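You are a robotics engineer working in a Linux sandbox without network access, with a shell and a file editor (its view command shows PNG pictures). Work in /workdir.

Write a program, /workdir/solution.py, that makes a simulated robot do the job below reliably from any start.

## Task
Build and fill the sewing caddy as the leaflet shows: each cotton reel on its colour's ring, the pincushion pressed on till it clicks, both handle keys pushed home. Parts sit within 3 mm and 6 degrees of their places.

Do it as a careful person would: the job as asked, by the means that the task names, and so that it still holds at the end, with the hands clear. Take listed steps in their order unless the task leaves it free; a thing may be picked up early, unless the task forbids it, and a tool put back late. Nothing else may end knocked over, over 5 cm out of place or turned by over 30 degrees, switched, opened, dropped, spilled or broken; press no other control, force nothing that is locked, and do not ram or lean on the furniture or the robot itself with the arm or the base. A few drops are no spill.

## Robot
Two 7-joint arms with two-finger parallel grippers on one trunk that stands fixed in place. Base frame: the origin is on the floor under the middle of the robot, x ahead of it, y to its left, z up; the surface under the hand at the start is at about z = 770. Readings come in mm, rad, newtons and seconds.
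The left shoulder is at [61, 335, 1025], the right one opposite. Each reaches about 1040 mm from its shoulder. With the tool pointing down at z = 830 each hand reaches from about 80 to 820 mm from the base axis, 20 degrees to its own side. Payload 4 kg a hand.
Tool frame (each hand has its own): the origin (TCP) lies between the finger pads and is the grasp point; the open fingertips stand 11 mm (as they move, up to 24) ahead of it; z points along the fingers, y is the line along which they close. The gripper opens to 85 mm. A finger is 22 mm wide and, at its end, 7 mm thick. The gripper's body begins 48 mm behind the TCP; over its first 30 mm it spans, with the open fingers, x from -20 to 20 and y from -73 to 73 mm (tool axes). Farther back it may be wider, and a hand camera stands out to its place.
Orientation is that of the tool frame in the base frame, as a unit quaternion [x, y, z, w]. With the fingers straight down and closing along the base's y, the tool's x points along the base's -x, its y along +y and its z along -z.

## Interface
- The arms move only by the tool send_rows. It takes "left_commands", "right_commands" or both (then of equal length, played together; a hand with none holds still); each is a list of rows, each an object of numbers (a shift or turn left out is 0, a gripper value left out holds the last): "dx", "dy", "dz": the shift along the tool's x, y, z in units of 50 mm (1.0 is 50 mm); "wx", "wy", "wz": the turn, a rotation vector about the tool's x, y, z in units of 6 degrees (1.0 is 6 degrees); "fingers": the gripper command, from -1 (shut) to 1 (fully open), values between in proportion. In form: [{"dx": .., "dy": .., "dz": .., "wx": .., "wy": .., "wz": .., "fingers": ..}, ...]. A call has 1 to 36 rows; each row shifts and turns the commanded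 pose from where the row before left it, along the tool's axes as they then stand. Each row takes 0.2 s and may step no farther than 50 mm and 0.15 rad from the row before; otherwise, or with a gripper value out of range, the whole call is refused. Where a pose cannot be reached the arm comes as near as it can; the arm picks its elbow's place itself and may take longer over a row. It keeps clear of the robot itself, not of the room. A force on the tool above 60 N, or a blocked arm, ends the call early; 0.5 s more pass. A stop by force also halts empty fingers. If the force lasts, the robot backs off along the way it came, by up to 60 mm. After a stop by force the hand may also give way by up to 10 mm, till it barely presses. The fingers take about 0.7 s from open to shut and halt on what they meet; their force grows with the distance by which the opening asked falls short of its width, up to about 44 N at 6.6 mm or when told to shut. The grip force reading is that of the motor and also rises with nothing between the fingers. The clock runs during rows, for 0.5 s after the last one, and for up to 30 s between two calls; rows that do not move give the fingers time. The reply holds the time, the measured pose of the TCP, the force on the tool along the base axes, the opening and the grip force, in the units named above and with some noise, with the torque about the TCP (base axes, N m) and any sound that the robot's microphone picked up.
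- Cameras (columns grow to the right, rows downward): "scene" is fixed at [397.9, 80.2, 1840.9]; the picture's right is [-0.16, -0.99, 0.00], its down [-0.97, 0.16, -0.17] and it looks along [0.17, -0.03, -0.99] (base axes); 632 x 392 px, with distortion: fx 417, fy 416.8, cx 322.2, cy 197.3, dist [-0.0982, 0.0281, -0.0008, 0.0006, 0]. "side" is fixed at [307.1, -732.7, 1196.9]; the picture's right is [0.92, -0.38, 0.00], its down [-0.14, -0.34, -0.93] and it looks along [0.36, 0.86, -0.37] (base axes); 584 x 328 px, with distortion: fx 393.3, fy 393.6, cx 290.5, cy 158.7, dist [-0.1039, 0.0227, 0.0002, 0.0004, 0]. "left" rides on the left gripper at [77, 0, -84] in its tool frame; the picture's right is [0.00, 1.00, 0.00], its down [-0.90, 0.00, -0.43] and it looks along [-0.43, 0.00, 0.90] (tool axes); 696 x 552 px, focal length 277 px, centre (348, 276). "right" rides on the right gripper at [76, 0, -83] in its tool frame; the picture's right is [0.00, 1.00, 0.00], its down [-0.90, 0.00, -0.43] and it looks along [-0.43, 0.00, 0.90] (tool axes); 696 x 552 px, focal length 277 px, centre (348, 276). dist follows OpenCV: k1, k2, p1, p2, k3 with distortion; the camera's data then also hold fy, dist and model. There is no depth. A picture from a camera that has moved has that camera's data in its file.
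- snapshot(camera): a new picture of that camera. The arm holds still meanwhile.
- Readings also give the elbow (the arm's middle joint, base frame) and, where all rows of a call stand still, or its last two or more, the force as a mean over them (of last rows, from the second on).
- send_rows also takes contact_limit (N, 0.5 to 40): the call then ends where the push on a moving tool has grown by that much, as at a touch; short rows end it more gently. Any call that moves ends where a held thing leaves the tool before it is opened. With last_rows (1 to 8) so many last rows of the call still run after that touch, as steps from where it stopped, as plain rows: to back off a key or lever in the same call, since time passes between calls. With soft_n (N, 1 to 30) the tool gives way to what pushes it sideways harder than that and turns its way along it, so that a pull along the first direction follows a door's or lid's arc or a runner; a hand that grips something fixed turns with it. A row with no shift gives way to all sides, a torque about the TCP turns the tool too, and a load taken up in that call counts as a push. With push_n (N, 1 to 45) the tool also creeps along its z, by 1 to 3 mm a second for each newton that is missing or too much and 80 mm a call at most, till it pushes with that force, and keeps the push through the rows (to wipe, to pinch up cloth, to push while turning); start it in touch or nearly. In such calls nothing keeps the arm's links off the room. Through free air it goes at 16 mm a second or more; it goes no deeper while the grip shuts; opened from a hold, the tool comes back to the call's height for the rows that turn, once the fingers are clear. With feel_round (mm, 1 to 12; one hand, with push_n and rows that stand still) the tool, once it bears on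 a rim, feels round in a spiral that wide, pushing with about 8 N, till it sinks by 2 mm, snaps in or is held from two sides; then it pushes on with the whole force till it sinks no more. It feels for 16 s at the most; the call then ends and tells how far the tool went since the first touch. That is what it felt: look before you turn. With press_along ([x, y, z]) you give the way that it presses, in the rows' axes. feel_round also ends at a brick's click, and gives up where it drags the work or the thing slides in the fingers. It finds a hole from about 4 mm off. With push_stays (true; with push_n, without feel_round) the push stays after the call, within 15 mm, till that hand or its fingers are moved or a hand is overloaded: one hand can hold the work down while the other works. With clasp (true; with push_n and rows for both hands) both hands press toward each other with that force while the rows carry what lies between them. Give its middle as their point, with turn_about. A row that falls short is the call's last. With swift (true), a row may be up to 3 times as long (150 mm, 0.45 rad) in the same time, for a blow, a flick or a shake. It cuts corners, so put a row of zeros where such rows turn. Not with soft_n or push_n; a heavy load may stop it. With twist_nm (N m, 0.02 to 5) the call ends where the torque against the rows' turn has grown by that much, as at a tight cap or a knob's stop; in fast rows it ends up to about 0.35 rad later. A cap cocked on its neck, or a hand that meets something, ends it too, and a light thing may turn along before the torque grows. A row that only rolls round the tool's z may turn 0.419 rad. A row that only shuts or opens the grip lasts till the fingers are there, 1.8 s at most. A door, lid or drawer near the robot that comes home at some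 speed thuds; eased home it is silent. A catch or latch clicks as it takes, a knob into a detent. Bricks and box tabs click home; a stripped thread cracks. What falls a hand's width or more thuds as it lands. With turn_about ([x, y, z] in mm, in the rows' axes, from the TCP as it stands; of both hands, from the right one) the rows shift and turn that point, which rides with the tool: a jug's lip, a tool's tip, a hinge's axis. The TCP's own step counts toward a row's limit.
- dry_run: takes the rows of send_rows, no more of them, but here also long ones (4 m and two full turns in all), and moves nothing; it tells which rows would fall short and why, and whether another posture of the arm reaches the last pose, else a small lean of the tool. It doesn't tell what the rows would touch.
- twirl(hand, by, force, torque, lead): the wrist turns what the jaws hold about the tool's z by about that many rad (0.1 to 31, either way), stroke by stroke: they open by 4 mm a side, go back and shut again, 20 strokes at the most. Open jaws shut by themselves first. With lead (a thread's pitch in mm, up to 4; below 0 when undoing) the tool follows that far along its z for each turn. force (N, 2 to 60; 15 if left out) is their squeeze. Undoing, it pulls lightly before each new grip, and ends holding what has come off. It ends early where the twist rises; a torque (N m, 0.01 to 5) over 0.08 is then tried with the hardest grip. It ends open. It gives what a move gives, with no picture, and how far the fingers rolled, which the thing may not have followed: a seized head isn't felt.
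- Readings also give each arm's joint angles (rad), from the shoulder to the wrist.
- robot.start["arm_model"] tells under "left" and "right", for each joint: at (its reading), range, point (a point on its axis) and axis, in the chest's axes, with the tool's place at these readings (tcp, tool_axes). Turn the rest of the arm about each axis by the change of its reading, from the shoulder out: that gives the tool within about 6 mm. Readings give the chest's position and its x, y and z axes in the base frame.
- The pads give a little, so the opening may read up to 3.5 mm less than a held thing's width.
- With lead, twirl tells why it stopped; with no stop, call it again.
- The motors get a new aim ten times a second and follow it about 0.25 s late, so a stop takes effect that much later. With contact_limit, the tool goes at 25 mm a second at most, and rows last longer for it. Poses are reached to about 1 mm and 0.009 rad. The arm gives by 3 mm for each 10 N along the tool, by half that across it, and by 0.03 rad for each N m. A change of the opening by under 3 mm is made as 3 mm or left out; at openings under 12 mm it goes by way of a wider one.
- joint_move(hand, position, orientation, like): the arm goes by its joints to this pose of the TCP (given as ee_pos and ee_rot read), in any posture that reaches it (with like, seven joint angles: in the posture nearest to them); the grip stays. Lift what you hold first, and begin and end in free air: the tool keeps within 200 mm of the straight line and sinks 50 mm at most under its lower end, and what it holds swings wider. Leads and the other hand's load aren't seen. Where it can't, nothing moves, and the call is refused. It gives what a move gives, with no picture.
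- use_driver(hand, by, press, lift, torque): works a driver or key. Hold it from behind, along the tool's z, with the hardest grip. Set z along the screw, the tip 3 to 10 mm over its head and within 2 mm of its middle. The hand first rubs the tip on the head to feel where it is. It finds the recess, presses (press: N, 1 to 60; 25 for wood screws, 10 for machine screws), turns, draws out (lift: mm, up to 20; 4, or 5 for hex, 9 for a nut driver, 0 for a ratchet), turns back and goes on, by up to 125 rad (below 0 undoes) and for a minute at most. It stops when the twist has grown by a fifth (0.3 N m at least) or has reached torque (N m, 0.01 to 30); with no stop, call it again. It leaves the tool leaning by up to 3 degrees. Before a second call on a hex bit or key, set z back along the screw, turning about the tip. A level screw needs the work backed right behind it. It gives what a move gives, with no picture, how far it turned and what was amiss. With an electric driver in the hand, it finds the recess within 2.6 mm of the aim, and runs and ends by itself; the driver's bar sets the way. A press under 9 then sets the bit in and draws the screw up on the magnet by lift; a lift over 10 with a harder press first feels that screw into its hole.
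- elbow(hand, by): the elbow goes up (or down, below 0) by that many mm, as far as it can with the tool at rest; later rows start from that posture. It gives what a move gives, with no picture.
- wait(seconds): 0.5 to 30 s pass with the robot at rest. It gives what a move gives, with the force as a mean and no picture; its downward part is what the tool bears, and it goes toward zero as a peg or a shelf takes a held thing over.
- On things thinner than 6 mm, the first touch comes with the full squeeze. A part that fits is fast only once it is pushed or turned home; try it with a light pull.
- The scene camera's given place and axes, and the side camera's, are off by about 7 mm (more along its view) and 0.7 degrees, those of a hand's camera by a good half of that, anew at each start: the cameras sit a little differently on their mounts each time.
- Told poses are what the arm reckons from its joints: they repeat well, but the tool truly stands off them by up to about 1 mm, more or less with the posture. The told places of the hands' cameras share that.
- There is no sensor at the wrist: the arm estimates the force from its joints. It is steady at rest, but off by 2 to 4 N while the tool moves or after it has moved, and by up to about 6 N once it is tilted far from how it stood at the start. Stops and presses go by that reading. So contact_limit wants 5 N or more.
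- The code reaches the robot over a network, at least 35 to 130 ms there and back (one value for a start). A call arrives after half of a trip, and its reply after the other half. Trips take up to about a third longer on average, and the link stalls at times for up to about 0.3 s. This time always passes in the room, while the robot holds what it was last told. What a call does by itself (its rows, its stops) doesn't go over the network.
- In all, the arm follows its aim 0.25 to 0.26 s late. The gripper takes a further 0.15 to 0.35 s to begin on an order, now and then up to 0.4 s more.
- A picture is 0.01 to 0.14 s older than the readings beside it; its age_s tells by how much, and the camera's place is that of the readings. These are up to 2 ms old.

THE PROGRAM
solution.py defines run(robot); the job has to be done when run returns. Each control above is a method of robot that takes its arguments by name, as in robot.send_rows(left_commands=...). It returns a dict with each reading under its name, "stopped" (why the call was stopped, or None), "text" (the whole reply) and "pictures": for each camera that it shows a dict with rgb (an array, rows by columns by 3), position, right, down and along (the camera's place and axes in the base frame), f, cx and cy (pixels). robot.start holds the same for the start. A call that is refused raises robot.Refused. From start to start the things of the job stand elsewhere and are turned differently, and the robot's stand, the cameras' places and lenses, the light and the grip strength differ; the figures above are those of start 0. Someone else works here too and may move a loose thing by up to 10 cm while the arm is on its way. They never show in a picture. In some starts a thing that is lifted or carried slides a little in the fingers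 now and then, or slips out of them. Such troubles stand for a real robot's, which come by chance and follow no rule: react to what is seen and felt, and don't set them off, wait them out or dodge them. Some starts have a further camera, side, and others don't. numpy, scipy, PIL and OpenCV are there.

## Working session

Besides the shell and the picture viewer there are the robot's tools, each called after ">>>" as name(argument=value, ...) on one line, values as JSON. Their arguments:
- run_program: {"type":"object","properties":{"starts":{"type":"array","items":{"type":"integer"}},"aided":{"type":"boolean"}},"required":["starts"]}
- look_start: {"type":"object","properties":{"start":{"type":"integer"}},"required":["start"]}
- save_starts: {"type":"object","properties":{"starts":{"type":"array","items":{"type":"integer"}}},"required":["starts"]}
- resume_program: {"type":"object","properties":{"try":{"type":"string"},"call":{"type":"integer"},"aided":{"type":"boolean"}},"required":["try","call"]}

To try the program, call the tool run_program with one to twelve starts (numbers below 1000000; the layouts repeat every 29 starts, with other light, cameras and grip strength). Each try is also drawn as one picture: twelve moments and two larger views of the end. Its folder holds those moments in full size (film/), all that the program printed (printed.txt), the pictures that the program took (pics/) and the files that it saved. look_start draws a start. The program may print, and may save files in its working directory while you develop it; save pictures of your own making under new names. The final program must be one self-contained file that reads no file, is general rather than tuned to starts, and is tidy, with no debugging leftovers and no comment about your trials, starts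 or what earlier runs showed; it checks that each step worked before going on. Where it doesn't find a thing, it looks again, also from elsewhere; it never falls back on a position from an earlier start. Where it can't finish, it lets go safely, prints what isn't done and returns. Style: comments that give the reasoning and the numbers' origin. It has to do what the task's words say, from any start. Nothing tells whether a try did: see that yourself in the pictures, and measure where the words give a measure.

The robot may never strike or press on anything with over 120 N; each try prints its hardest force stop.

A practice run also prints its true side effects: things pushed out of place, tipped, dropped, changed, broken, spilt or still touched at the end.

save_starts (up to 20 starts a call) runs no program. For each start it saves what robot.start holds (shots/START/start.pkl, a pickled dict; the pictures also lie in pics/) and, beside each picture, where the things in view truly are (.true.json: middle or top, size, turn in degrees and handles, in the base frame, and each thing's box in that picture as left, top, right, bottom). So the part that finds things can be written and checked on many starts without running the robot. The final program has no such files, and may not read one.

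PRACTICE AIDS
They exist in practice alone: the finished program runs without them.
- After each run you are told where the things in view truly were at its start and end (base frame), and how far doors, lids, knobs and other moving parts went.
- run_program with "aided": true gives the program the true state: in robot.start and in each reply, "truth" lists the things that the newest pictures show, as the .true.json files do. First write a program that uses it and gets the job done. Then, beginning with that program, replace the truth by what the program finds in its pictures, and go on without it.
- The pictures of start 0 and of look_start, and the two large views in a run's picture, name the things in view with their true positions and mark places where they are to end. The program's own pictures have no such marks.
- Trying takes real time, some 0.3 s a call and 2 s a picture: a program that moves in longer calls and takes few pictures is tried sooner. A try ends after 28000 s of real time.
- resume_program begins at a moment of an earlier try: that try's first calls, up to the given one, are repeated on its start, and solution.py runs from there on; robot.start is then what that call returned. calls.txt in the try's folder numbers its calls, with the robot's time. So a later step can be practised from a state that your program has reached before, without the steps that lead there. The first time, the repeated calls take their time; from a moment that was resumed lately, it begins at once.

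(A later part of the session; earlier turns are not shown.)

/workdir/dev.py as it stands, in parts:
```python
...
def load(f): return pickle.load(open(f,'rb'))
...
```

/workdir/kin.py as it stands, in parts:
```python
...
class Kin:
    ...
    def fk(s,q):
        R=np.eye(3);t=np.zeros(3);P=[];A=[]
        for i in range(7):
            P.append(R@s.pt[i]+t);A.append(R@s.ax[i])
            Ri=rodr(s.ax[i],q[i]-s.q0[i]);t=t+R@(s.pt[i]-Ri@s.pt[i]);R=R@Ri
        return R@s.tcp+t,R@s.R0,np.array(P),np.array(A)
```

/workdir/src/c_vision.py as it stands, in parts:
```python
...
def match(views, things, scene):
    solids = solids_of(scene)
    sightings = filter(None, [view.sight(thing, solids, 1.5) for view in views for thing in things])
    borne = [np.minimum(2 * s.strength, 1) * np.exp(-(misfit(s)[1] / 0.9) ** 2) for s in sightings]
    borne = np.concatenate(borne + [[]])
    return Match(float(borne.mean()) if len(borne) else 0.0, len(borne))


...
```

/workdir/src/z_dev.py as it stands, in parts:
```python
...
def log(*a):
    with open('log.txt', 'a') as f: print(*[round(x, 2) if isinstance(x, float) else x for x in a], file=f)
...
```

```bash
cd /workdir; W=200 ./R 15 42 1 40; echo ...; W=200 ./R 15 42 155 170; echo ...; W=200 ./R 15 42 620 640; echo; W=200 ./R 15 41 1715 1745
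```

```text
 . 1 l 18 [ 441.6 128.6 1101. ] err [ 0.4 0.1 -0.1] 0.19 F [-1.1 0.2 -3.2] w 85.2 0.1 room 44 elb 14 q [ 0.4 0.3 -0.1 1.3 0. 1.5 0.1] t 4.2 5 
 . 2 r 18 [ 411.5 -355.2 1123.3] err [ 0. -0.4 0.3] 0.10 F [-1.9 -0.1 -1.3] w 85.2 0.1 room 23 elb 42 q [ 2. -0.2 2. 1.5 0.1 1.5 0.6] t 8.4 10 
 . 3 r 10 [ 439.9 -230.4 1079.9] err [-0.3 -0.4 -0.1] 0.29 F [-1.4 0. 0.9] w 85.2 0.0 room -70 elb 232 q [ 2. 0.5 2.2 2. -0.6 1. 0.4] t 11.0 14 
 . 4 r 0 {'elbow': 232} [ 440.1 -229.9 1079.9] F [-0.7 -0.3 1.8] w 85.2 0.1 room -69 elb 94 q [ 2.6 0.2 2.4 2. -0.1 0.8 -0.1] t 13.2 16 
 view 0 right
 . 6 l 10 [ 440.1 230.3 1080.2] err [0.1 0.3 0.2] 0.13 F [-0.8 -2.9 -4.7] w 85.2 0.1 room -69 elb 0 q [ 0.3 -0.1 -0.1 2. 0.3 0.8 -0.5] t 16.0 19 
 view 1 left
hunt base 0.85/764 (638.13 -5.87 804.88 | 72.05 0.02 0.09)
 . 8 l 8 [ 557. -43.2 1024.6] err [-0.1 -0.4 -0.4] 0.46 F [-2.6 -0.4 -1.8] w 85.2 0.1 room 49 elb 26 q [ 0.7 0.7 -0.2 0.9 0.3 1.5 -1.2] t 20.3 27 
 view 2 left
 . 10 l 7 [481.3 8.3 994.4] err [-0.8 -0.4 -1.5] 0.36 F [-1.8 -0.6 -2.4] w 85.2 0.0 room 78 elb 26 q [ 0.7 0.3 -0.2 1.8 0.6 0.8 -1.2] t 23.2 30 
 view 3 left
 . 12 l 8 [ 585.9 24.8 1084.6] err [-0.2 -0.2 0.4] 0.29 F [ 0.5 -0.5 -2.7] w 85.2 0.1 room 32 elb 58 q [ 0.4 0.7 -0.5 0.7 0.4 1.7 -0.2] t 25.6 33 
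 view 4 left
 . 14 l 8 [549.5 123.4 996.5] err [0.5 0.3 0.6] 0.31 F [-0.3 0.9 -3.9] w 85.2 0.0 room 78 elb 122 q [-0.4 0.5 -0.9 1.7 0.1 0.6 0.6] t 28.0 37 
 . 15 l 0 {'elbow': 122} [549.3 122.7 995.4] F [ 0.6 -0.8 -3.5] w 85.2 0.1 room 77 elb 32 q [ 0. 0.3 -0.2 1.8 -0.4 0.7 1. ] t 30.2 39 
 view 5 left
 . 17 l 8 [ 639.2 83.8 1025.1] err [0.3 0.6 0.1] 0.18 F [-0.4 -0.2 -1.3] w 85.2 0.1 room 43 elb 29 q [ 0.2 0.8 -0.2 0.8 -0. 1.5 1.2] t 32.6 43 
 view 6 left
calibrate left [-0.17 1.18 -1.45 0.16 -0.01 -0.28] [0.85 0.85 0.85 0.85 0.86] (638.28 -4.92 806.22 | 72.23 0.01 0.04)
 . 19 l 16 [ 459. 429.4 1040.5] err [-1. -0.5 0.5] 0.29 F [-0.7 0. -2.9] w 85.2 0.1 room 65 elb 18 q [-0. 0.3 0.3 1.6 -0.1 1.3 0.1] t 36.8 48 
 . 20 r 14 [ 628.5 -94.5 1025.4] err [-0.5 -0.7 -0.9] 0.35 F [-1.4 -0.9 1.9] w 85.2 0.1 room 50 elb 105 q [ 3.1 -0.8 2.2 0.9 0.5 1.5 0.9] t 40.2 51 
 . 21 r 0 {'elbow': 105} [ 628.4 -94.4 1025.6] F [-1.5 -1. 1.8] w 85.2 0.1 room 50 elb 106 q [ 3.1 -0.8 2.2 0.9 0.5 1.5 0.9] t 41.1 52 ['right hand out of reach, approached as far as the arm can: row 
 view 7 right
 . 23 r 8 [ 546.5 -132. 997.2] err [0.1 0.3 0.1] 0.28 F [-0.1 -1.1 0.9] w 85.2 0.1 room 78 elb 124 q [ 2.6 -0.5 2.1 1.8 0.2 0.6 0.5] t 43.4 55 
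 . 24 r 0 {'elbow': 124} [ 547. -131.8 997.3] F [-0.3 -1.6 0.3] w 85.2 0.0 room 79 elb 74 q [ 2.7 -0.4 2.4 1.8 -0.1 0.6 0.8] t 44.9 57 
 view 8 right
 . 26 r 8 [ 577.3 -51.8 1069.2] err [ -7.7 -17.5 -16.4] 6.19 F [-1.1 0.8 1. ] w 85.2 0.1 room 57 elb 199 q [ 3.1 -0.9 1.6 1.1 1. 1.7 -0.4] t 47.3 61 ['right hand out of reach, approached as far as the
 . 27 r 0 {'elbow': 199} [ 577.6 -52. 1069.6] F [-0.7 0.5 0.3] w 85.2 0.1 room 57 elb 193 q [ 3.1 -0.9 1.7 1.1 1. 1.7 -0.4] t 48.2 62 ['right hand out of reach, approached as far as the arm can: row 1
 . 28 r 3 [ 577.5 -52. 1069.6] err [ -7.5 -17.7 -16. ] 6.37 F [-0.5 0.5 0.1] w 85.2 0.1 room 57 elb 193 q [ 3.1 -0.9 1.7 1.1 1. 1.7 -0.4] t 49.1 63 ['right hand out of reach, approached as far as the 
 . 29 r 0 {'elbow': 193} [ 577.5 -52. 1069.6] F [-0.5 0.6 0.1] w 85.2 0.0 room 57 elb 193 q [ 3.1 -0.9 1.7 1.1 1. 1.7 -0.4] t 50.0 64 ['right hand out of reach, approached as far as the arm can: row 1
glance the right hand fell short of where it was to go
 . 30 r 3 [ 532.1 -64.6 1091. ] err [ 0.4 -0.3 0.6] 0.31 F [-0.8 0.9 0.6] w 85.2 0.1 room 79 elb 223 q [ 2.9 -0.8 1.6 1.4 1. 1.5 -0.7] t 51.2 65 
 . 31 r 0 {'elbow': 223} [ 531.7 -64.1 1090.8] F [-0.9 -0.7 -0.1] w 85.2 0.1 room 79 elb 107 q [ 3. -0.5 2.1 1.4 0.5 1.2 -0.3] t 53.1 67 ['right hand out of reach, approached as far as the arm can: ro
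 view 9 right
 . 33 r 6 [ 484.3 -17.8 1000.7] err [ 2.7 -1.4 3.6] 1.14 F [-0.7 0.1 0.6] w 85.2 0.1 room 79 elb 248 q [ 3.1 -0.8 1.6 1.8 1.3 1.4 -1.6] t 55.4 70 ['right hand out of reach, approached as far as the ar
 . 34 r 0 {'elbow': 248} [ 484.1 -18. 1000.6] F [-0.9 0.2 1.1] w 85.2 0.0 room 79 elb 247 q [ 3.1 -0.8 1.6 1.8 1.3 1.4 -1.6] t 56.3 71 ['right hand out of reach, approached as far as the arm can: row 
 view 10 right
 . 36 r 8 [ 485.1 -18.4 1001.7] err [-76.5 -59.5 -24.6] 39.32 F [-1.5 -0.1 0.4] w 85.2 0.0 room 80 elb 260 q [ 3.1 -0.8 1.6 1.8 1.3 1.4 -1.6] t 57.2 73 ['right hand out of reach, approached as far as 
 . 37 r 0 {'elbow': 260} [ 485. -18.4 1001.9] F [-1.4 0.3 1. ] w 85.2 0.0 room 80 elb 242 q [ 3.1 -0.8 1.6 1.8 1.3 1.4 -1.6] t 58.3 74 ['right hand out of reach, approached as far as the arm can: row 
...
 . 111 r 9 c6 [607.4 4.4 821.5] err [-0.4 0.5 1.7] 0.36 F [-1. -1.7 4.3] w 84.0 0.3 room 102 elb 120 q [ 3. -1. 2.5 1.5 -0.3 0.6 -1.6] t 179.0 238 ['stopped in row 9 (right hand): CONTACT']
 . 112 r 1 [607.1 4.4 825.3] err [-0.3 0. -0.5] 0.16 F [-1. -1.7 1.5] w 83.6 0.1 room 103 elb 124 q [ 3. -1. 2.5 1.5 -0.2 0.6 -1.6] t 179.8 239 
 . 113 r 1 [607.3 4.2 825.4] F [-1. -1.7 1.9] w 72.8 28.8 room 103 elb 124 q [ 3. -1. 2.5 1.5 -0.2 0.6 -1.6] t 181.5 240 
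GRIP divider 72.8 [-0.54 0.33 -0.69]
 . 114 r 5 [607.8 3.9 850.8] err [ 0.5 -0.3 0.4] 0.00 F [-0.5 -0.2 0.4] w 72.8 28.3 room 107 elb 120 q [ 3. -1. 2.5 1.4 -0.2 0.7 -1.6] t 183.1 242 
 . 115 r 36 [618.8 4. 878.6] err [-60.2 2.4 23.7] 146.43 F [-1.2 -0.1 -0.3] w 72.8 28.8 room 60 elb 207 q [ 3.1 -1.4 1.6 0.9 1. 1.5 -2. ] t 186.0 247 ['right hand out of reach, approached as far as th
 . 116 r 0 {'elbow': 207} [618.7 4. 878.8] F [-0.7 -0.1 -0.6] w 72.8 28.6 room 60 elb 203 q [ 3.1 -1.3 1.7 0.9 0.9 1.5 -2. ] t 187.0 249 ['right hand out of reach, approached as far as the arm can: ro
 . 117 l 16 [ 459.7 430.1 1040.4] err [-0.3 0.2 0.4] 0.24 F [-0.5 -0.6 -2.8] w 12.1 0.0 room 64 elb 25 q [ 0. 0.3 0.4 1.6 -0.1 1.3 0.1] t 190.8 255 
 . 118 r 28 [619.6 2.6 878.9] err [-59.4 1. 24. ] 146.41 F [-1.2 0.5 -0.9] w 72.8 28.6 room 60 elb 203 q [ 3.1 -1.3 1.6 0.9 0.9 1.5 -2. ] t 191.7 258 ['right hand out of reach, approached as far as th
 . 119 r 0 {'elbow': 203} [619.7 2.6 879.1] F [-1.3 0.4 -0.9] w 72.8 29.0 room 60 elb 202 q [ 3.1 -1.3 1.6 0.9 0.9 1.5 -2. ] t 192.6 259 ['right hand out of reach, approached as far as the arm can: ro
TROUBLE the right hand fell short of where it was to go call 119
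 . 120 r 10 [ 435.1 -149. 815.3] err [ 0.6 -0.6 1.2] 0.46 F [-0.5 0.7 0.1] w 72.8 28.6 room 58 elb 333 q [ 2.7 -1.5 1.6 1.5 0.8 1.6 -1.5] t 195.3 263 
 . 121 r 0 {'elbow': 333} [ 435. -148.5 814.8] F [-1.5 0.8 -0.7] w 72.8 28.9 room 59 elb 69 q [ 3. -1. 2.8 1.5 -0.1 1.3 -0.7] t 198.4 266 
 . 122 l 14 [443.6 -67.1 914.3] err [ 1.4 -0.1 -0.3] 0.23 F [-1. -1.1 -3.8] w 12.1 0.1 room 67 elb 17 q [ 0.4 0.8 0.1 1.5 -1.1 1.3 -0.8] t 202.1 273 
 view 25 right
 view 26 left
...
GRIP pin 6.0 [0.13 0.04 0.55]
 . 442 r 5 [ 697.8 -245.4 886. ] err [-0.4 0.6 -0.4] 0.11 F [-0.1 0.6 -1.2] w 6.0 26.8 room 99 elb 111 q [ 2.9 -0.8 2.4 1.3 0.7 0.9 -0.3] t 742.9 1102 
 . 443 l 14 [ 460.1 428.9 1041.2] err [ 0.1 -1. 1.2] 0.26 F [ 0.3 0.7 -1.5] w 24.5 0.1 room 64 elb 2 q [-0.2 0.3 0.1 1.6 -0. 1.3 0. ] t 746.6 1106 
 . 444 r 19 [584.9 4.7 903.7] err [-38.2 -91.2 1.8] 5.07 F [ 0.1 0.7 -0.3] w 6.0 27.3 room 97 elb 285 q [ 3.1 -1.2 1.6 1.4 1.4 1.4 -0.7] t 750.5 1112 ['right hand out of reach, approached as far as th
 . 445 r 0 {'elbow': 285} [585. 4.4 903.9] F [-0.6 0.8 -0.3] w 6.0 27.3 room 97 elb 275 q [ 3.1 -1.2 1.6 1.4 1.3 1.4 -0.7] t 751.5 1112 ['right hand out of reach, approached as far as the arm can: row
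 . 446 r 5 [584.9 4.5 903.7] err [-38.2 -91.4 1.8] 5.17 F [-0.4 0.8 -0.2] w 6.0 27.2 room 97 elb 275 q [ 3.1 -1.2 1.6 1.4 1.3 1.4 -0.7] t 752.4 1114 ['right hand out of reach, approached as far as the
 . 447 r 0 {'elbow': 275} [584.9 4.5 903.7] F [-0.4 0.6 -0.5] w 6.0 27.1 room 97 elb 275 q [ 3.1 -1.2 1.6 1.4 1.3 1.4 -0.7] t 753.2 1115 ['right hand out of reach, approached as far as the arm can: ro
TROUBLE the right hand fell short of where it was to go call 447
 . 448 r 5 [584.9 4.5 903.7] err [-37.7 -92.2 1.8] 14.85 F [-0.4 0.6 -0.2] w 6.0 27.3 room 97 elb 275 q [ 3.1 -1.2 1.6 1.4 1.3 1.4 -0.7] t 754.1 1116 ['right hand out of reach, approached as far as th
 . 449 r 0 {'elbow': 275} [584.9 4.5 903.7] F [-0.5 0.6 -0.2] w 6.0 27.0 room 97 elb 275 q [ 3.1 -1.2 1.6 1.4 1.3 1.4 -0.7] t 755.0 1116 ['right hand out of reach, approached as far as the arm can: ro
 . 450 r 5 [584.9 4.5 903.7] err [-37.7 -92.2 1.8] 14.85 F [-0.7 0.5 -0.1] w 6.0 27.7 room 97 elb 275 q [ 3.1 -1.2 1.6 1.4 1.3 1.4 -0.7] t 755.8 1117 ['right hand out of reach, approached as far as th
 . 451 r 0 {'elbow': 275} [584.9 4.5 903.7] F [-0.6 0.7 0. ] w 6.0 27.4 room 97 elb 275 q [ 3.1 -1.2 1.6 1.4 1.3 1.4 -0.7] t 756.7 1118 ['right hand out of reach, approached as far as the arm can: row
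TROUBLE the right hand fell short of where it was to go call 451
 . 452 r 5 [586.9 5.2 903.9] err [-36.9 -90.2 2. ] 25.16 F [-1.1 0.7 -0.6] w 6.0 27.0 room 98 elb 270 q [ 3.1 -1.2 1.6 1.4 1.3 1.4 -0.7] t 757.5 1119 ['right hand out of reach, approached as far as th
 . 453 r 0 {'elbow': 270} [586.8 5.3 903.6] F [-0.7 0.8 0. ] w 6.0 27.4 room 98 elb 266 q [ 3.1 -1.2 1.7 1.4 1.3 1.3 -0.7] t 758.5 1120 ['right hand out of reach, approached as far as the arm can: row
 . 454 r 5 [588.1 5.6 903.7] err [-35.7 -89.8 1.8] 24.69 F [-1.1 0.8 0. ] w 6.0 27.4 room 99 elb 266 q [ 3.1 -1.2 1.7 1.4 1.3 1.3 -0.7] t 759.4 1121 ['right hand out of reach, approached as far as the
 . 455 r 0 {'elbow': 266} [588. 5.6 903.7] F [-1.3 0.8 0.1] w 6.0 27.6 room 99 elb 266 q [ 3.1 -1.2 1.7 1.4 1.3 1.3 -0.7] t 760.2 1122 ['right hand out of reach, approached as far as the arm can: row 
TROUBLE the right hand fell short of where it was to go call 455
 . 456 r 6 [588. 5.6 903.7] err [-34.4 -91.9 1.8] 35.32 F [-1.3 0.9 0.1] w 6.0 27.4 room 99 elb 266 q [ 3.1 -1.2 1.7 1.4 1.3 1.3 -0.7] t 761.1 1123 ['right hand out of reach, approached as far as the 
 . 457 r 0 {'elbow': 266} [588. 5.6 903.7] F [-1.1 0.9 0.3] w 6.0 26.6 room 99 elb 266 q [ 3.1 -1.2 1.7 1.4 1.3 1.3 -0.7] t 762.0 1123 ['right hand out of reach, approached as far as the arm can: row 
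 . 458 r 6 [588. 5.6 903.7] err [-34.4 -91.9 1.8] 35.32 F [-1. 0.7 0.1] w 6.0 27.4 room 99 elb 266 q [ 3.1 -1.2 1.7 1.4 1.3 1.3 -0.7] t 762.8 1124 ['right hand out of reach, approached as far as the a

 . 1051 r 1 [ 420.7 -140.7 792.9] err [ 0. 0. -0.8] 0.00 F [-0.8 -0.3 2.9] w 26.0 0.1 room 47 elb 2 q [ 0.5 0.6 0. 2. -0.1 0.6 0.6] t 2371.0 3685 
 . 1052 r 1 [ 420.8 -140.7 793.3] F [-0.1 -0.1 3.6] w 16.0 32.8 room 47 elb 2 q [ 0.5 0.6 0. 2. -0.1 0.6 0.6] t 2372.3 3687 
GRIP key 16.0 [ 0.3 -0.3 -2.23]
 . 1053 r 5 [ 421. -140.6 818.3] err [0.2 0.1 0. ] 0.00 F [-0.7 -0.4 0.7] w 16.0 32.5 room 62 elb 2 q [ 0.5 0.6 0.1 2. -0. 0.6 0.6] t 2373.9 3688 
 . 1054 r 5 [ 419.4 -140.1 818.4] err [-0.5 -0. -0. ] 0.15 F [-0.7 1.6 2.3] w 16.0 32.3 room 60 elb 29 q [ 0.6 0.6 0.2 2. -0.2 0.6 0.2] t 2375.6 3692 
 . 1055 l 16 [468.7 32.5 973.9] err [ 1.1 -0.3 1.2] 0.13 F [1.9 1.6 2.4] w 22.8 0.0 room 69 elb 81 q [ 0.4 0.7 0.5 1.7 -1.2 1.5 -0.7] t 2379.5 3696 
 . 1056 l 0 {'elbow': 81} [468.4 32.4 973.8] F [1.1 1.1 0.5] w 22.8 0.1 room 69 elb 17 q [ 0.2 0.6 0.1 1.7 -1.1 1.3 -0.8] t 2381.1 3698 
 view 314 right
 view 315 left
 slid? 0.69/76 8.5 0.76/77 10.2 (-1.07 1.86 0.01 | 3.17 0.01 0.05)
line_up key base (570.95 -46.62 803.47 | -73.33 -0.15 0.05) [0.91/128, 0.92/83] held (-0.70 1.63 -0.35 | 3.60 0.10 0.16) [0.80/56, 0.67/21]
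 . 1059 r 2 c8 [ 419.6 -139.9 806. ] err [ 0.3 0. -0.1] 0.26 F [-1.2 1.4 2.3] w 16.0 32.9 room 32 elb 25 q [ 0.6 0.6 0.2 2. -0.2 0.5 0.3] t 2383.2 3702 
 . 1060 r 6 c5 [ 419.2 -140. 798.3] err [-0.1 -0.1 0.2] 0.39 F [-0.5 1.5 2.2] w 16.0 33.0 room 25 elb 25 q [ 0.6 0.6 0.2 2.1 -0.2 0.5 0.3] t 2384.9 3704 
 . 1061 r 1 [ 419.2 -139.8 798.3] F [-0.5 1.2 1.7] w 22.8 0.2 room 27 elb 26 q [ 0.6 0.6 0.2 2. -0.2 0.5 0.2] t 2386.1 3705 
 . 1062 r 7 [ 419. -139.9 846.6] err [-0.2 -0.1 -0.3] 0.11 F [0.1 1.4 0.9] w 22.8 0.1 room 56 elb 27 q [ 0.7 0.5 0.2 2. -0.2 0.6 0.2] t 2388.0 3706 
plan key left tilt 60 w 16 cost 19.5 head 30 RELAY
 . 1063 r 9 [ 460.6 -431.6 1039.4] err [ 0.5 -1.5 -0.6] 0.37 F [-1.2 1.5 1.3] w 22.8 0.0 room 64 elb 47 q [ 0.2 0.3 0.6 1.6 -0.2 1.3 0.2] t 2391.1 3710 
TROUBLE there is no clear way for the left hand call 1063
plan key left tilt 60 w 16 cost 19.5 head 30 RELAY
 . 1064 l 33 [ 236.8 -115.4 928.1] err [-40.3 103.4 99.7] 0.35 F [-0.9 1. -0.3] w 26.0 0.1 room 6 elb 42 q [ 1.6 0.9 -0.2 1.3 0.9 1.7 -2.5] t 2402.6 3724 ['left hand out of reach, approached as far as
 . 1065 l 15 [ 209.9 -130.1 912.5] err [-67.2 88.7 84.1] 0.07 F [-1.6 -0.1 -2.9] w 26.0 0.1 room 4 elb 45 q [ 1.6 1. -0.2 1.2 0.9 1.8 -2.5] t 2405.8 3727 ['left hand out of reach, approached as far as
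TROUBLE the left hand fell short of where it was to go call 1065
plan key left tilt 60 w 16 cost 19.5 head 30 RELAY
 . 1066 l 4 [ 210.3 -129.8 912.7] err [-38.9 104.9 60.4] 0.13 F [-1.8 0.2 -2.3] w 26.0 0.0 room 4 elb 44 q [ 1.6 1. -0.2 1.2 0.9 1.8 -2.5] t 2407.2 3730 ['left hand out of reach, approached as far as 
 . 1067 l 4 [ 210.3 -129.8 912.6] err [-38.9 104.9 60.3] 0.13 F [-1.8 0.2 -2.3] w 26.0 0.1 room 4 elb 44 q [ 1.6 1. -0.2 1.2 0.9 1.8 -2.5] t 2408.0 3732 ['left hand out of reach, approached as far as 
TROUBLE the left hand fell short of where it was to go call 1067
plan key left tilt 60 w 16 cost 19.5 head 30 RELAY
 . 1068 l 19 [ 167.6 0. 1039.4] err [-236.3 149.3 195.9] 0.49 F [-0.9 0.1 -2.9] w 26.0 0.0 room -2 elb 115 q [ 1.4 0.7 -0.7 1.6 0.8 2. -2.8] t 2410.6 3735 ["left hand out of reach, approached as far a
 . 1069 l 0 {'elbow': 115} [ 167.6 0. 1039.2] F [-0.9 0.2 -3.1] w 26.0 0.0 room -2 elb 115 q [ 1.4 0.7 -0.7 1.6 0.8 2. -2.8] t 2411.4 3736 ['left hand out of reach, approached as far as the arm can: r
 . 1070 l 21 [ 170.2 12.2 1059.2] err [-233.7 161.5 215.7] 0.41 F [-1.1 0.3 -1.2] w 26.0 0.1 room -0 elb 118 q [ 1.4 0.6 -0.7 1.6 0.8 2. -2.8] t 2413.0 3739 ["left hand out of reach, approached as far
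 . 1071 l 0 {'elbow': 118} [ 170.1 12.3 1059.2] F [-1.2 0.3 -1.3] w 26.0 0.0 room -0 elb 118 q [ 1.4 0.6 -0.7 1.6 0.8 2. -2.8] t 2413.8 3740 ['left hand out of reach, approached as far as the arm can:
```

```bash
cd /workdir; python - <<'E'
import pickle,glob,numpy as np
np.set_printoptions(suppress=True,precision=1,linewidth=200)
for k in range(29):
    s=pickle.load(open(f'shots/{k}/start.pkl','rb'))
    print(k,np.array(s['left_joint angles']),np.array(s['right_joint angles']),np.array(s['left_ee_pos']).round(),np.array(s['right_ee_pos']).round(), np.array(s['chest position']).round())
E
grep -h -o "out of reach.*" runs/01[2-5]_*/log.txt | sed -e 's/[0-9.]\+/N/g' | cut -c1-260 | sort | uniq -c | sort -rn | head -20
```

```text
0 [ 0.1  0.4 -0.6  1.4  0.2  1.4  2.4] [-0.6  0.4 -1.3  1.5  0.3  1.6  2.4] [ 447.  108. 1047.] [ 411. -206. 1112.] [   0.   -0. 1025.]
1 [ 0.   0.3 -0.6  1.3  0.2  1.6  2.5] [-0.1  0.3 -0.6  1.4  0.2  1.6  2.6] [ 434.  151. 1121.] [ 428. -168. 1123.] [   0.   -0. 1025.]
2 [ 0.6  0.2 -0.1  1.3  0.   1.6  2.4] [-0.7  0.4 -1.2  1.4  0.4  1.6  2.7] [ 370.   70. 1129.] [ 455. -297. 1107.] [   0.    0. 1025.]
3 [ 0.4  0.4 -0.3  1.3  0.1  1.5  2.5] [-0.8  0.6 -1.4  1.6  0.6  1.4  2.5] [ 454.   74. 1069.] [ 455. -297. 1030.] [   0.    0. 1025.]
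4 [-0.   0.4 -0.7  1.4  0.3  1.4  2.4] [ 2.1 -0.5  1.3  1.6  0.5  1.6  2.4] [ 442.  122. 1060.] [ 383. -254. 1114.] [  -0.    0. 1025.]
5 [-0.3  0.6 -1.1  1.4  0.5  1.5  2.4] [-0.3  0.5 -0.9  1.4  0.4  1.4  2.5] [ 508.  194. 1033.] [ 506. -196. 1032.] [  -0.    0. 1025.]
6 [-0.2  0.5 -0.7  1.4  0.3  1.3  2.6] [-0.6  0.6 -1.3  1.5  0.6  1.5  2.4] [ 502.  209. 1026.] [ 475. -264. 1057.] [  -0.    0. 1025.]
7 [-0.2  0.2 -0.7  1.5  0.2  1.4  2.6] [-0.1  0.3 -0.6  1.4  0.2  1.5  2.6] [ 420.  187. 1085.] [ 429. -165. 1115.] [   0.    0. 1025.]
8 [-0.1  0.3 -0.8  1.4  0.2  1.5  2.5] [-0.6  0.5 -1.2  1.4  0.5  1.5  2.5] [ 432.  155. 1090.] [ 480. -255. 1074.] [  -0.   -0. 1025.]
9 [ 0.1  0.5 -0.5  1.3  0.2  1.4  2.6] [ 0.5  0.5  0.9  1.4 -0.4  1.4 -2.7] [ 520.  155. 1022.] [ 541. -375. 1026.] [  -0.   -0. 1025.]
10 [ 0.   0.5 -0.6  1.3  0.3  1.4  2.5] [-0.6  0.5 -1.2  1.4  0.5  1.6  2.5] [ 524.  144. 1036.] [ 480. -254. 1077.] [  -0.   -0. 1025.]
11 [ 0.3  0.4 -0.4  1.4  0.1  1.4  2.5] [ 0.7  0.4  1.2  1.6 -0.4  1.4 -2.6] [ 452.   83. 1044.] [ 471. -364. 1031.] [  -0.    0. 1025.]
12 [ 0.4  0.6 -0.3  0.8  0.1  1.7  2.5] [ 2.1 -0.7  1.4  1.7  0.7  1.6  2.4] [ 541.   59. 1109.] [ 429. -334. 1066.] [  -0.   -0. 1025.]
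13 [ 0.2  0.4 -0.4  1.3  0.1  1.5  2.5] [-0.7  0.3 -1.3  1.5  0.3  1.6  2.5] [ 449.  104. 1103.] [ 398. -230. 1117.] [   0.   -0. 1025.]
14 [ 0.3  0.6 -0.4  0.9  0.2  1.6  2.5] [ 2.1 -0.6  1.4  1.6  0.6  1.7  2.5] [ 540.   60. 1082.] [ 426. -338. 1107.] [  -0.   -0. 1025.]
15 [-0.2  0.3 -0.8  1.5  0.2  1.4  2.5] [-0.1  0.3 -0.7  1.4  0.2  1.6  2.6] [ 431.  161. 1063.] [ 430. -165. 1120.] [  -0.   -0. 1025.]
16 [-0.   0.6 -0.7  1.3  0.4  1.4  2.5] [-0.8  0.6 -1.5  1.6  0.6  1.5  2.4] [ 523.  148. 1028.] [ 450. -304. 1056.] [  -0.    0. 1025.]
17 [ 0.   0.3 -0.6  1.3  0.2  1.5  2.5] [-0.7  0.5 -1.3  1.5  0.5  1.4  2.5] [ 439.  136. 1103.] [ 466. -280. 1050.] [  -0.   -0. 1025.]
18 [ 0.3  0.4 -0.4  1.4  0.1  1.4  2.5] [ 2.  -0.6  1.3  1.6  0.6  1.7  2.5] [ 451.   92. 1049.] [ 418. -348. 1089.] [  -0.   -0. 1025.]
19 [ 0.2  0.4 -0.5  1.4  0.2  1.4  2.4] [-0.7  0.5 -1.5  1.5  0.5  1.6  2.3] [ 452.   87. 1037.] [ 406. -215. 1098.] [  -0.   -0. 1025.]
20 [ 0.1  0.3 -0.5  1.4  0.2  1.5  2.5] [-0.8  0.6 -1.5  1.4  0.6  1.6  2.5] [ 441.  130. 1095.] [ 458. -294. 1098.] [  -0.    0. 1025.]
21 [ 0.3  0.3 -0.4  1.3  0.1  1.5  2.5] [ 2.1 -0.7  1.4  1.6  0.7  1.7  2.4] [ 447.  110. 1094.] [ 433. -330. 1075.] [  -0.   -0. 1025.]
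22 [ 0.2  0.3 -0.4  1.3  0.1  1.5  2.5] [-0.9  0.6 -1.6  1.6  0.6  1.6  2.5] [ 446.  110. 1099.] [ 441. -318. 1068.] [  -0.   -0. 1025.]
23 [ 0.2  0.6 -0.5  1.1  0.3  1.4  2.5] [-0.6  0.6 -1.4  1.4  0.6  1.6  2.4] [ 537.   84. 1020.] [ 476. -262. 1085.] [   0.   -0. 1025.]
24 [ 0.1  0.3 -0.5  1.3  0.1  1.6  2.5] [-0.7  0.3 -1.3  1.6  0.3  1.5  2.5] [ 440.  133. 1118.] [ 400. -227. 1094.] [  -0.    0. 1025.]
25 [ 0.1  0.3 -0.5  1.4  0.1  1.5  2.5] [-0.5  0.3 -1.1  1.6  0.3  1.4  2.5] [ 439.  138. 1098.] [ 412. -204. 1076.] [  -0.    0. 1025.]
26 [-0.1  0.3 -0.7  1.5  0.2  1.4  2.5] [-0.4  0.5 -1.1  1.4  0.5  1.5  2.5] [ 433.  155. 1073.] [ 495. -225. 1061.] [  -0.    0. 1025.]
27 [ 0.3  0.4 -0.4  1.4  0.2  1.4  2.5] [-0.7  0.6 -1.4  1.5  0.6  1.6  2.5] [ 451.   93. 1048.] [ 464. -282. 1071.] [  -0.    0. 1025.]
28 [ 0.1  0.3 -0.5  1.4  0.1  1.5  2.6] [-0.7  0.6 -1.4  1.5  0.6  1.5  2.5] [ 435.  150. 1104.] [ 460. -290. 1053.] [  -0.   -0. 1025.]
    372 out of reach, approached as far as the arm can: row N (row N: joint N at its end (N is at the shoulder); short by N mm and N rad)']
    337 out of reach, approached as far as the arm can: row N']
     61 out of reach, approached as far as the arm can: row N (row N: the arm would meet the other arm; short by N mm and N rad)']
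     38 out of reach, approached as far as the arm can: row N (row N: the arm would meet the robot's body; short by N mm and N rad)"]
      2 out of reach, approached as far as the arm can: row N'] []
```

```bash
cd /workdir; cat kin.py | head -40; grep -H "robot's body" runs/01[2-5]_*/log.txt | sed -e 's/  */ /g' | cut -c1-200 | awk -F: '{c[$1]++; if (c[$1]<4) print}'
```

```text
import numpy as np
from scipy.spatial.transform import Rotation as Rot
def rodr(a,t):
    K=np.array([[0,-a[2],a[1]],[a[2],0,-a[0]],[-a[1],a[0],0]])
    return np.eye(3)+np.sin(t)*K+(1-np.cos(t))*K@K
class Kin:
    def __init__(s,start,side):
        m=start['arm_model'][side];C=np.array(start['chest axes']).T;o=np.array(start['chest position'])
        s.q0=np.array(m['at']);s.lim=np.array(m['range']);s.pt=np.array(m['point'])@C.T+o
        s.ax=np.array(m['axis'])@C.T;s.ax/=np.linalg.norm(s.ax,axis=1)[:,None]
        s.tcp=C@np.array(m['tcp'])+o;s.R0=C@np.array(m['tool_axes']).T
    def fk(s,q):
        R=np.eye(3);t=np.zeros(3);P=[];A=[]
        for i in range(7):
            P.append(R@s.pt[i]+t);A.append(R@s.ax[i])
            Ri=rodr(s.ax[i],q[i]-s.q0[i]);t=t+R@(s.pt[i]-Ri@s.pt[i]);R=R@Ri
        return R@s.tcp+t,R@s.R0,np.array(P),np.array(A)
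runs/013_start35/log.txt: . 396 r 30 [ 230.2 -22.7 1033.1] err [-324.9 56.4 74.6] 105.52 F [0.7 4.8 1.7] w 36.8 0.1 room 25 elb 25 q [ 1.9 0.8 1.4 -2.3] t 612.5 787 ["right hand out of reach, approach
runs/015_start41/log.txt: . 265 l 36 [ 237.6 1.3 1027. ] err [-14.3 76.8 40.9] 7.31 F [-0.9 0.6 -0.7] w 12.0 0.0 room 56 elb 126 q [ 0.9 0.4 -1.1 2.1 1.2 1.5 0.7] t 744.2 1522 ["left hand out of reach
runs/015_start41/log.txt: . 267 l 3 [ 237.8 -4. 1024.2] err [-14.1 71.5 38.1] 6.81 F [-1.5 -0.2 -1.5] w 12.0 0.1 room 62 elb 88 q [ 1. 0.3 -0.9 2.1 1.1 1.4 0.8] t 746.3 1524 ["left hand out of reach, 
runs/015_start41/log.txt: . 1068 l 19 [ 167.6 0. 1039.4] err [-236.3 149.3 195.9] 0.49 F [-0.9 0.1 -2.9] w 26.0 0.0 room -2 elb 115 q [ 1.4 0.7 -0.7 1.6 0.8 2. -2.8] t 2410.6 3735 ["left hand out of r
runs/015_start43/log.txt: . 208 l 3 [ 224.2 -304. 940.8] err [29.6 11.4 11.8] 8.61 F [ 1.1 -1.2 -1.1] w 12.0 0.0 room 85 elb 8 q [ 1.6 0.8 0.1 1.2 0.6 1.1 -1.5] t 377.4 546 ["left hand out of reach, a
runs/015_start43/log.txt: . 209 l 3 [ 224.9 -304.1 940.3] err [30.3 11.3 11.3] 8.50 F [ 0.4 -2. -0.9] w 12.0 0.1 room 85 elb 8 q [ 1.6 0.8 0.1 1.2 0.6 1.1 -1.5] t 378.2 547 ["left hand out of reach, a
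runs/015_start43/log.txt: . 212 l 5 [ 215.4 -297.4 950.7] err [65.2 5.7 50.6] 21.56 F [ 1.1 -2.2 -1.3] w 12.0 0.1 room 84 elb 5 q [ 1.6 0.8 0.1 1.2 0.6 1.1 -1.6] t 381.7 552 ["left hand out of reach, 
runs/015_start44/log.txt: . 65 r 36 [ 200.4 -112.8 1107.3] err [-117.9 -131.3 167.9] 36.16 F [ 0.8 -1.1 -1.3] w 85.2 0.0 room 23 elb 35 q [ 1.1 0.1 -0.6 1.8 0.6 1.8 0.7] t 112.2 175 ["right hand out o
```

```bash
cd /workdir; for s in 34 44 33; do echo "=== $s"; W=130 ./L 15 $s 'TROUBLE|glance|watcher|GAVE|DROPP|=====' | awk '{k=$0; sub(/^[0-9]+:/,"",k); sub(/ call [0-9]+/,"",k); if (k==p) {n++} else {if (n) print "      x" n; n=0; print $0}; p=k}' | grep -v '=====' | head -60; done
```

```text
=== 34
      x1
119:DROPPING divider 10
123:TROUBLE the divider slipped out of the left hand call 82
178:TROUBLE the divider slipped out of the right hand call 123
180:glance there is no clear way for the left hand
      x1
224:TROUBLE the divider missed its seat call 153
264:DROPPING ribbon spool 7
268:TROUBLE the ribbon spool slipped out of the left hand call 182
365:DROPPING pincushion 9
369:TROUBLE the pincushion slipped out of the left hand call 247
382:glance there is no clear way for the left hand
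      x9
422:glance there is no clear way for the right hand
      x8
480:TROUBLE the pincushion is nowhere to be seen call 303
496:glance there is no clear way for the left hand
      x9
541:glance there is no clear way for the right hand
      x8
600:TROUBLE the pincushion is nowhere to be seen call 361
612:glance there is no clear way for the left hand
      x9
664:TROUBLE the pincushion isn't where it was call 389
672:glance the right hand fell short of where it was to go
      x4
733:glance there is no clear way for the right hand
      x8
774:TROUBLE the pincushion isn't where it was call 449
778:glance there is no clear way for the left hand
      x2
783:glance the left hand fell short of where it was to go
      x1
802:glance there is no clear way for the right hand
      x10
878:TROUBLE the pincushion isn't where it was call 501
967:TROUBLE the pincushion is nowhere to be seen call 552
968:GAVE UP pincushion
      x1
1037:DROPPING pin 1
1041:TROUBLE the pin slipped out of the right hand call 598
      x2
1170:DROPPING pin 10
1174:TROUBLE the pin slipped out of the right hand call 685
      x1
1268:TROUBLE no hand can take the reel as it lies call 740
1299:glance there is no clear way for the right hand
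      x3
1315:TROUBLE there is no clear way for the right hand call 762
      x9
1336:TROUBLE there is no clear way for the right hand call 762
      x9
      x3
      x1
1586:DROPPING handle bar 7
1590:TROUBLE the handle bar slipped out of the left hand call 921
1656:DROPPING key 7
1660:TROUBLE the key slipped out of the left hand call 961
1679:TROUBLE no hand can take the key as it lies call 967
1681:glance there is no clear way for the left hand
=== 44
59:DROPPING divider 5
63:TROUBLE the divider slipped out of the left hand call 45
112:TROUBLE the divider isn't where it was call 78
172:DROPPING divider 1
176:TROUBLE the divider slipped out of the left hand call 124
238:DROPPING ribbon spool 4
242:TROUBLE the ribbon spool slipped out of the left hand call 166
297:DROPPING thimble 3
301:TROUBLE the thimble slipped out of the left hand call 206
407:DROPPING pin 9
411:TROUBLE the pin slipped out of the left hand call 281
446:TROUBLE the fingers closed to 0.0 mm on the pin call 300
      x1
      x3
      x1
728:DROPPING reel 3
732:TROUBLE the reel slipped out of the left hand call 483
772:glance there is no clear way for the right hand
      x3
786:TROUBLE there is no clear way for the right hand call 505
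      x8
      x3
949:DROPPING upright 4
962:TROUBLE the upright met something over its seat call 609
1086:watcher there is no clear way for the right hand
      x4
1093:watcher the right hand fell short of where it was to go
      x1
1101:watcher there is no clear way for the right hand
      x3
1107:watcher the right hand fell short of where it was to go
      x4
1124:watcher there is no clear way for the right hand
1127:watcher the right hand fell short of where it was to go
1181:DROPPING key 2
1185:TROUBLE the key slipped out of the left hand call 755
=== 33
      x1
95:DROPPING divider 2
99:TROUBLE the divider slipped out of the left hand call 69
163:DROPPING ribbon spool 3
167:TROUBLE the ribbon spool slipped out of the right hand call 113
222:DROPPING thimble 4
226:TROUBLE the thimble slipped out of the right hand call 151
251:TROUBLE the right hand fell short of where it was to go call 169
252:TROUBLE there is no place to put the ribbon spool call 169
262:TROUBLE the ribbon spool isn't where it was call 175
265:glance there is no clear way for the left hand
307:TROUBLE there is no clear way for the left hand call 204
      x1
359:DROPPING pincushion 4
363:TROUBLE the pincushion slipped out of the left hand call 241
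      x3
522:DROPPING pin 9
526:TROUBLE the pin slipped out of the right hand call 347
556:TROUBLE the fingers closed to 0.0 mm on the pin call 366
585:watcher there is no clear way for the left hand
675:DROPPING reel 6
679:TROUBLE the reel slipped out of the right hand call 441
      x3
825:DROPPING reel 5
829:TROUBLE the reel slipped out of the right hand call 542
857:watcher there is no clear way for the left hand
      x1
919:DROPPING upright 2
967:DROPPING handle bar 4
971:TROUBLE the handle bar slipped out of the left hand call 636
      x1
1097:DROPPING key 6
1101:TROUBLE the key slipped out of the left hand call 724
```

```bash
cd /workdir; W=170 ./R 15 44 765 800 | grep -v "spot"; echo; W=170 ./R 15 34 1290 1318 | grep -v " spot"; echo; W=250 ./R 15 33 243 254 | grep -v " spot"
```

```text
SPOT reel 3.0 0.28/241 (614.65 -172.70 844.34 | -38.82 0.14 -0.21) 0 None
SPOT reel 3.0 0.28/241 (614.65 -172.70 844.34 | -38.82 0.14 -0.21) 0 None
glance there is no clear way for the right hand
glance there is no clear way for the right hand
 . 500 r 17 [ 411.3 -258.5 1056.3] err [ 0.4 -0. 0.6] 0.31 F [-0.4 0.6 -1.1] w 12.8 0.0 room 15 elb 4 q [-0. 0.1 0.1 1.8 -0.3 1.2 1.5] t 939.6 1572 
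 view 136 right
 . 502 r 10 [ 408.7 -153.5 1079.7] err [-0.7 1. -0.7] 0.44 F [-0.8 -1.3 -1.4] w 12.8 0.1 room 54 elb 13 q [ 0.4 0.2 -0.1 1.5 0. 1.4 -0. ] t 942.4 1575 
 view 137 right
glance there is no clear way for the right hand
glance there is no clear way for the right hand
 . 504 r 10 [ 328.5 -92. 1056.3] err [ 0.1 -1.2 0.6] 0.44 F [ 0.1 -0.7 -1. ] w 12.8 0.1 room 13 elb 14 q [ 0.7 0.1 -0.3 1.8 0.3 1.2 -1.5] t 945.4 1579 
 view 138 right
SPOT reel 14.2 0.67/215 (614.70 -173.98 820.34 | -88.93 -0.64 1.62) 0 reel rack
plan reel left tilt 22 w 30 cost 0.5 head -39 
TROUBLE there is no clear way for the right hand call 505
plan reel left tilt 22 w 30 cost 0.5 head -39 
TROUBLE there is no clear way for the right hand call 505
plan reel left tilt 22 w 30 cost 0.5 head -39 
TROUBLE there is no clear way for the right hand call 505
plan reel left tilt 22 w 30 cost 0.5 head -39 
TROUBLE there is no clear way for the right hand call 505
plan reel left tilt 22 w 30 cost 0.5 head -39 
TROUBLE there is no clear way for the right hand call 505
plan reel left tilt 22 w 30 cost 0.5 head -39 
TROUBLE there is no clear way for the right hand call 505
plan reel left tilt 22 w 30 cost 0.5 head -39 
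TROUBLE there is no clear way for the right hand call 505
plan reel left tilt 22 w 30 cost 0.5 head -39 
TROUBLE there is no clear way for the right hand call 505

 . 754 l 11 [ 460.9 430.8 1038.4] err [ 1. 0.8 -1.6] 0.47 F [-3. -1.7 -2.4] w 35.5 0.0 room 64 elb 28 q [ 0. 0.3 0.4 1.6 -0.1 1.3 0.2] t 2647.4 4630 
 . 755 r 10 [ 556.1 -43.4 1014.5] err [ 0. 0.1 -0.5] 0.22 F [-0.1 1.8 -1.3] w 12.7 0.1 room 75 elb 60 q [ 1.1 0.6 0.5 1.3 0.3 1.1 -1.4] t 2650.1 4631 
 view 252 right
SPOT reel 3.0 0.61/238 (625.86 -165.66 820.18 | -13.94 89.24 -176.60) 1 None
SPOT reel 3.0 0.61/238 (625.86 -165.66 820.18 | -13.94 89.24 -176.60) 1 None
glance there is no clear way for the right hand
glance there is no clear way for the right hand
 . 757 r 17 [ 411.6 -259.4 1046.3] err [ 1.2 -0.3 0.2] 0.37 F [-1.9 2.6 -0.2] w 12.7 0.0 room 20 elb 11 q [-0.2 0.1 -0.1 1.8 -0.3 1.2 1.5] t 2684.3 4716 
 view 253 right
 . 759 r 10 [ 406.5 -155.5 1071.3] err [ 0.6 0.3 -0.2] 0.32 F [-0.5 1.4 -0.7] w 12.7 0.1 room 57 elb 25 q [ 0.2 0.2 -0.3 1.6 0.1 1.4 -0.1] t 2687.0 4719 
 view 254 right
glance there is no clear way for the right hand
glance there is no clear way for the right hand
 . 761 r 10 [ 327. -90.4 1046. ] err [-0.9 -0.2 -0.1] 0.26 F [-0.6 3.8 0.2] w 12.7 0.0 room 18 elb 21 q [ 0.6 0.1 -0.4 1.8 0.4 1.2 -1.6] t 2690.1 4723 
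 view 255 right
SPOT reel 3.0 0.66/170 (625.86 -165.66 820.18 | -13.94 89.24 -176.60) 1 None
SPOT reel 11.7 0.66/172 (625.93 -166.01 820.31 | 9.66 -0.04 -0.01) 0 None
plan reel left tilt 20 w 30 cost 0.5 head -50 
TROUBLE there is no clear way for the right hand call 762
plan reel left tilt 20 w 30 cost 0.5 head -50 
TROUBLE there is no clear way for the right hand call 762
plan reel left tilt 20 w 30 cost 0.5 head -50 

 . 163 r 3 c10 [ 588.2 -338.5 826.6] err [ 0.5 -0.6 0.1] 0.34 F [ 1.2 0. -0.1] w 54.8 0.1 room 68 elb 15 q [ 0.2 0.9 -0. 1.3 0.5 1.3 0.8] t 298.4 485 
 . 164 r 1 c8 [ 587.9 -337.2 822. ] err [ 0.2 0.7 -0.5] 0.47 F [ 1.9 -0.4 1.1] w 54.8 0.1 room 67 elb 15 q [ 0.2 0.9 -0. 1.3 0.5 1.3 0.8] t 299.2 486 
 . 165 r 1 [ 588.2 -337.2 822.3] F [ 1.5 -0.5 0.7] w 43.1 30.1 room 68 elb 15 q [ 0.2 0.9 -0. 1.3 0.5 1.3 0.8] t 301.1 490 
GRIP ribbon spool 43.1 [ 0.47 0.74 -0.16]
 . 166 r 5 [ 588.1 -336.9 848.1] err [-0.1 0.3 0.8] 0.00 F [ 1.8 0.2 -1.6] w 43.1 30.8 room 63 elb 15 q [ 0.2 0.9 -0.1 1.2 0.5 1.3 0.8] t 302.8 493 
 . 167 r 36 [386.8 73.3 871.8] err [ 21. -94.9 43.4] 0.20 F [ 1.2 0.9 -1.3] w 42.5 27.4 room 2 elb 74 q [ 1.6 1. 0.4 1.5 0.7 1.2 -2.3] t 312.7 515 
 . 168 r 5 [372.8 132. 845.4] F [ 1.3 -0.2 -0.8] w 42.5 26.9 room 9 elb 64 q [ 1.6 1.1 0.4 1.3 0.7 1.3 -2.2] t 313.9 517 ['right hand out of reach, approached as far as the arm can: row 3 (row 3: the arm would meet the other arm; short by 13.0 mm and
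 . 169 r 3 [372.7 131.9 845.6] err [ 6.9 -36.3 17.2] 0.41 F [ 1.2 -0.2 -0.6] w 42.5 27.4 room 9 elb 64 q [ 1.6 1.1 0.4 1.3 0.7 1.3 -2.2] t 314.7 519 ['right hand out of reach, approached as far as the arm can: row 1 (row 1: the arm would meet the oth
TROUBLE the right hand fell short of where it was to go call 169
TROUBLE there is no place to put the ribbon spool call 169
 . 170 r 30 c6 [373.5 132. 805. ] err [ 0.8 0.1 259.4] 0.11 F [ 0.2 -0.4 0.7] w 42.5 27.1 room 5 elb 65 q [ 1.6 1.2 0.4 1.2 0.6 1.3 -2.3] t 317.5 525 ['stopped in row 5 (right hand): CONTACT']
 . 171 r 1 [373.5 132. 804.9] F [0.2 0.1 0. ] w 49.3 0.1 room 5 elb 65 q [ 1.6 1.2 0.4 1.2 0.6 1.3 -2.3] t 318.7 527 
```

```bash
cd /workdir; cat > t12.py <<'E'
import re,glob,pickle,numpy as np
from kin import Kin
np.set_printoptions(suppress=True,precision=0,linewidth=200)
s=pickle.load(open('shots/0/start.pkl','rb'));K={'l':Kin(s,'left'),'r':Kin(s,'right')}
ok=[];seen=set()
for f in glob.glob('runs/01[45]_*/log.txt'):
    for l in open(f):
        m=re.match(r'   \. \d+ ([lr]) .* q \[([^\]]*)\]',l)
        if not m: continue
        q=np.array(m[2].split(),float)
        if len(q)<7: continue
        t,R,P,A=K[m[1]].fk(q);sg=np.array([1,1 if m[1]=='l' else -1,1])
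        if "robot's body" in l or 'meet the other' in l:
            k=(f,*(t//60))
            if k in seen: continue
            seen.add(k);print(f[5:16],m[1],'BODY' if 'body' in l else 'ARM ','tcp',t*sg,'wrist',P[5]*sg,'elbow',P[3]*sg)
        else: ok.append((*(P[5]*sg),*(t*sg)))
ok=np.array(ok)
for y in range(-400,500,100):
    m=(ok[:,1]>y)&(ok[:,1]<=y+100)
    if m.any(): print(y,m.sum(),np.percentile(ok[m,0],[0,1,5,50]),np.percentile(ok[m,3],[0,1,5]))
E
python t12.py
```

```text
015_start41 l BODY tcp [ 242.  -15. 1030.] wrist [   3.   23. 1223.] elbow [ 166.  211. 1415.]
015_start41 l BODY tcp [ 245.    4. 1030.] wrist [   8.   24. 1228.] elbow [ 131.  233. 1428.]
015_start41 l ARM  tcp [ 219. -138.  940.] wrist [ -18. -247. 1108.] elbow [  56.    1. 1287.]
015_start41 l BODY tcp [ 158.    2. 1026.] wrist [ -62. -140. 1190.] elbow [ 112.   67. 1349.]
015_start41 l BODY tcp [ 191.   12. 1062.] wrist [ -49. -101. 1221.] elbow [ 130.  107. 1375.]
015_start34 r ARM  tcp [ 191. -374. 1014.] wrist [ 196. -296. 1313.] elbow [ 153.   15. 1287.]
015_start34 r ARM  tcp [ 181. -378. 1024.] wrist [ 179. -271. 1314.] elbow [ 146.   42. 1319.]
015_start34 l ARM  tcp [ 233. -367.  979.] wrist [ 211. -295. 1279.] elbow [ 153.   14. 1287.]
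015_start34 l ARM  tcp [ 221. -339.  979.] wrist [ 199. -267. 1279.] elbow [ 146.   41. 1318.]
015_start44 r BODY tcp [ 208.  126. 1123.] wrist [  34.    4. 1348.] elbow [  83.  299. 1444.]
015_start44 r ARM  tcp [ 518.  -61. 1037.] wrist [ 246.  -65. 1185.] elbow [ 139.  144. 1394.]
015_start33 r ARM  tcp [ 397. -107.  862.] wrist [ 161. -252. 1001.] elbow [  55.  -46. 1214.]
015_start43 l ARM  tcp [ 255. -297.  953.] wrist [ 105. -265. 1222.] elbow [ 117.   34. 1319.]
-400 7 [266. 269. 282. 319.] [461. 464. 477.]
-300 61 [156. 156. 166. 385.] [252. 254. 306.]
-200 269 [-65. -49. 202. 427.] [157. 188. 364.]
-100 827 [ 62. 220. 299. 462.] [282. 366. 381.]
0 1388 [  2. 142. 293. 543.] [227. 309. 431.]
100 880 [246. 374. 407. 580.] [355. 387. 425.]
200 811 [268. 291. 424. 587.] [388. 419. 448.]
300 738 [331. 366. 402. 563.] [358. 387. 422.]
400 644 [321. 348. 384. 495.] [327. 379. 405.]
```

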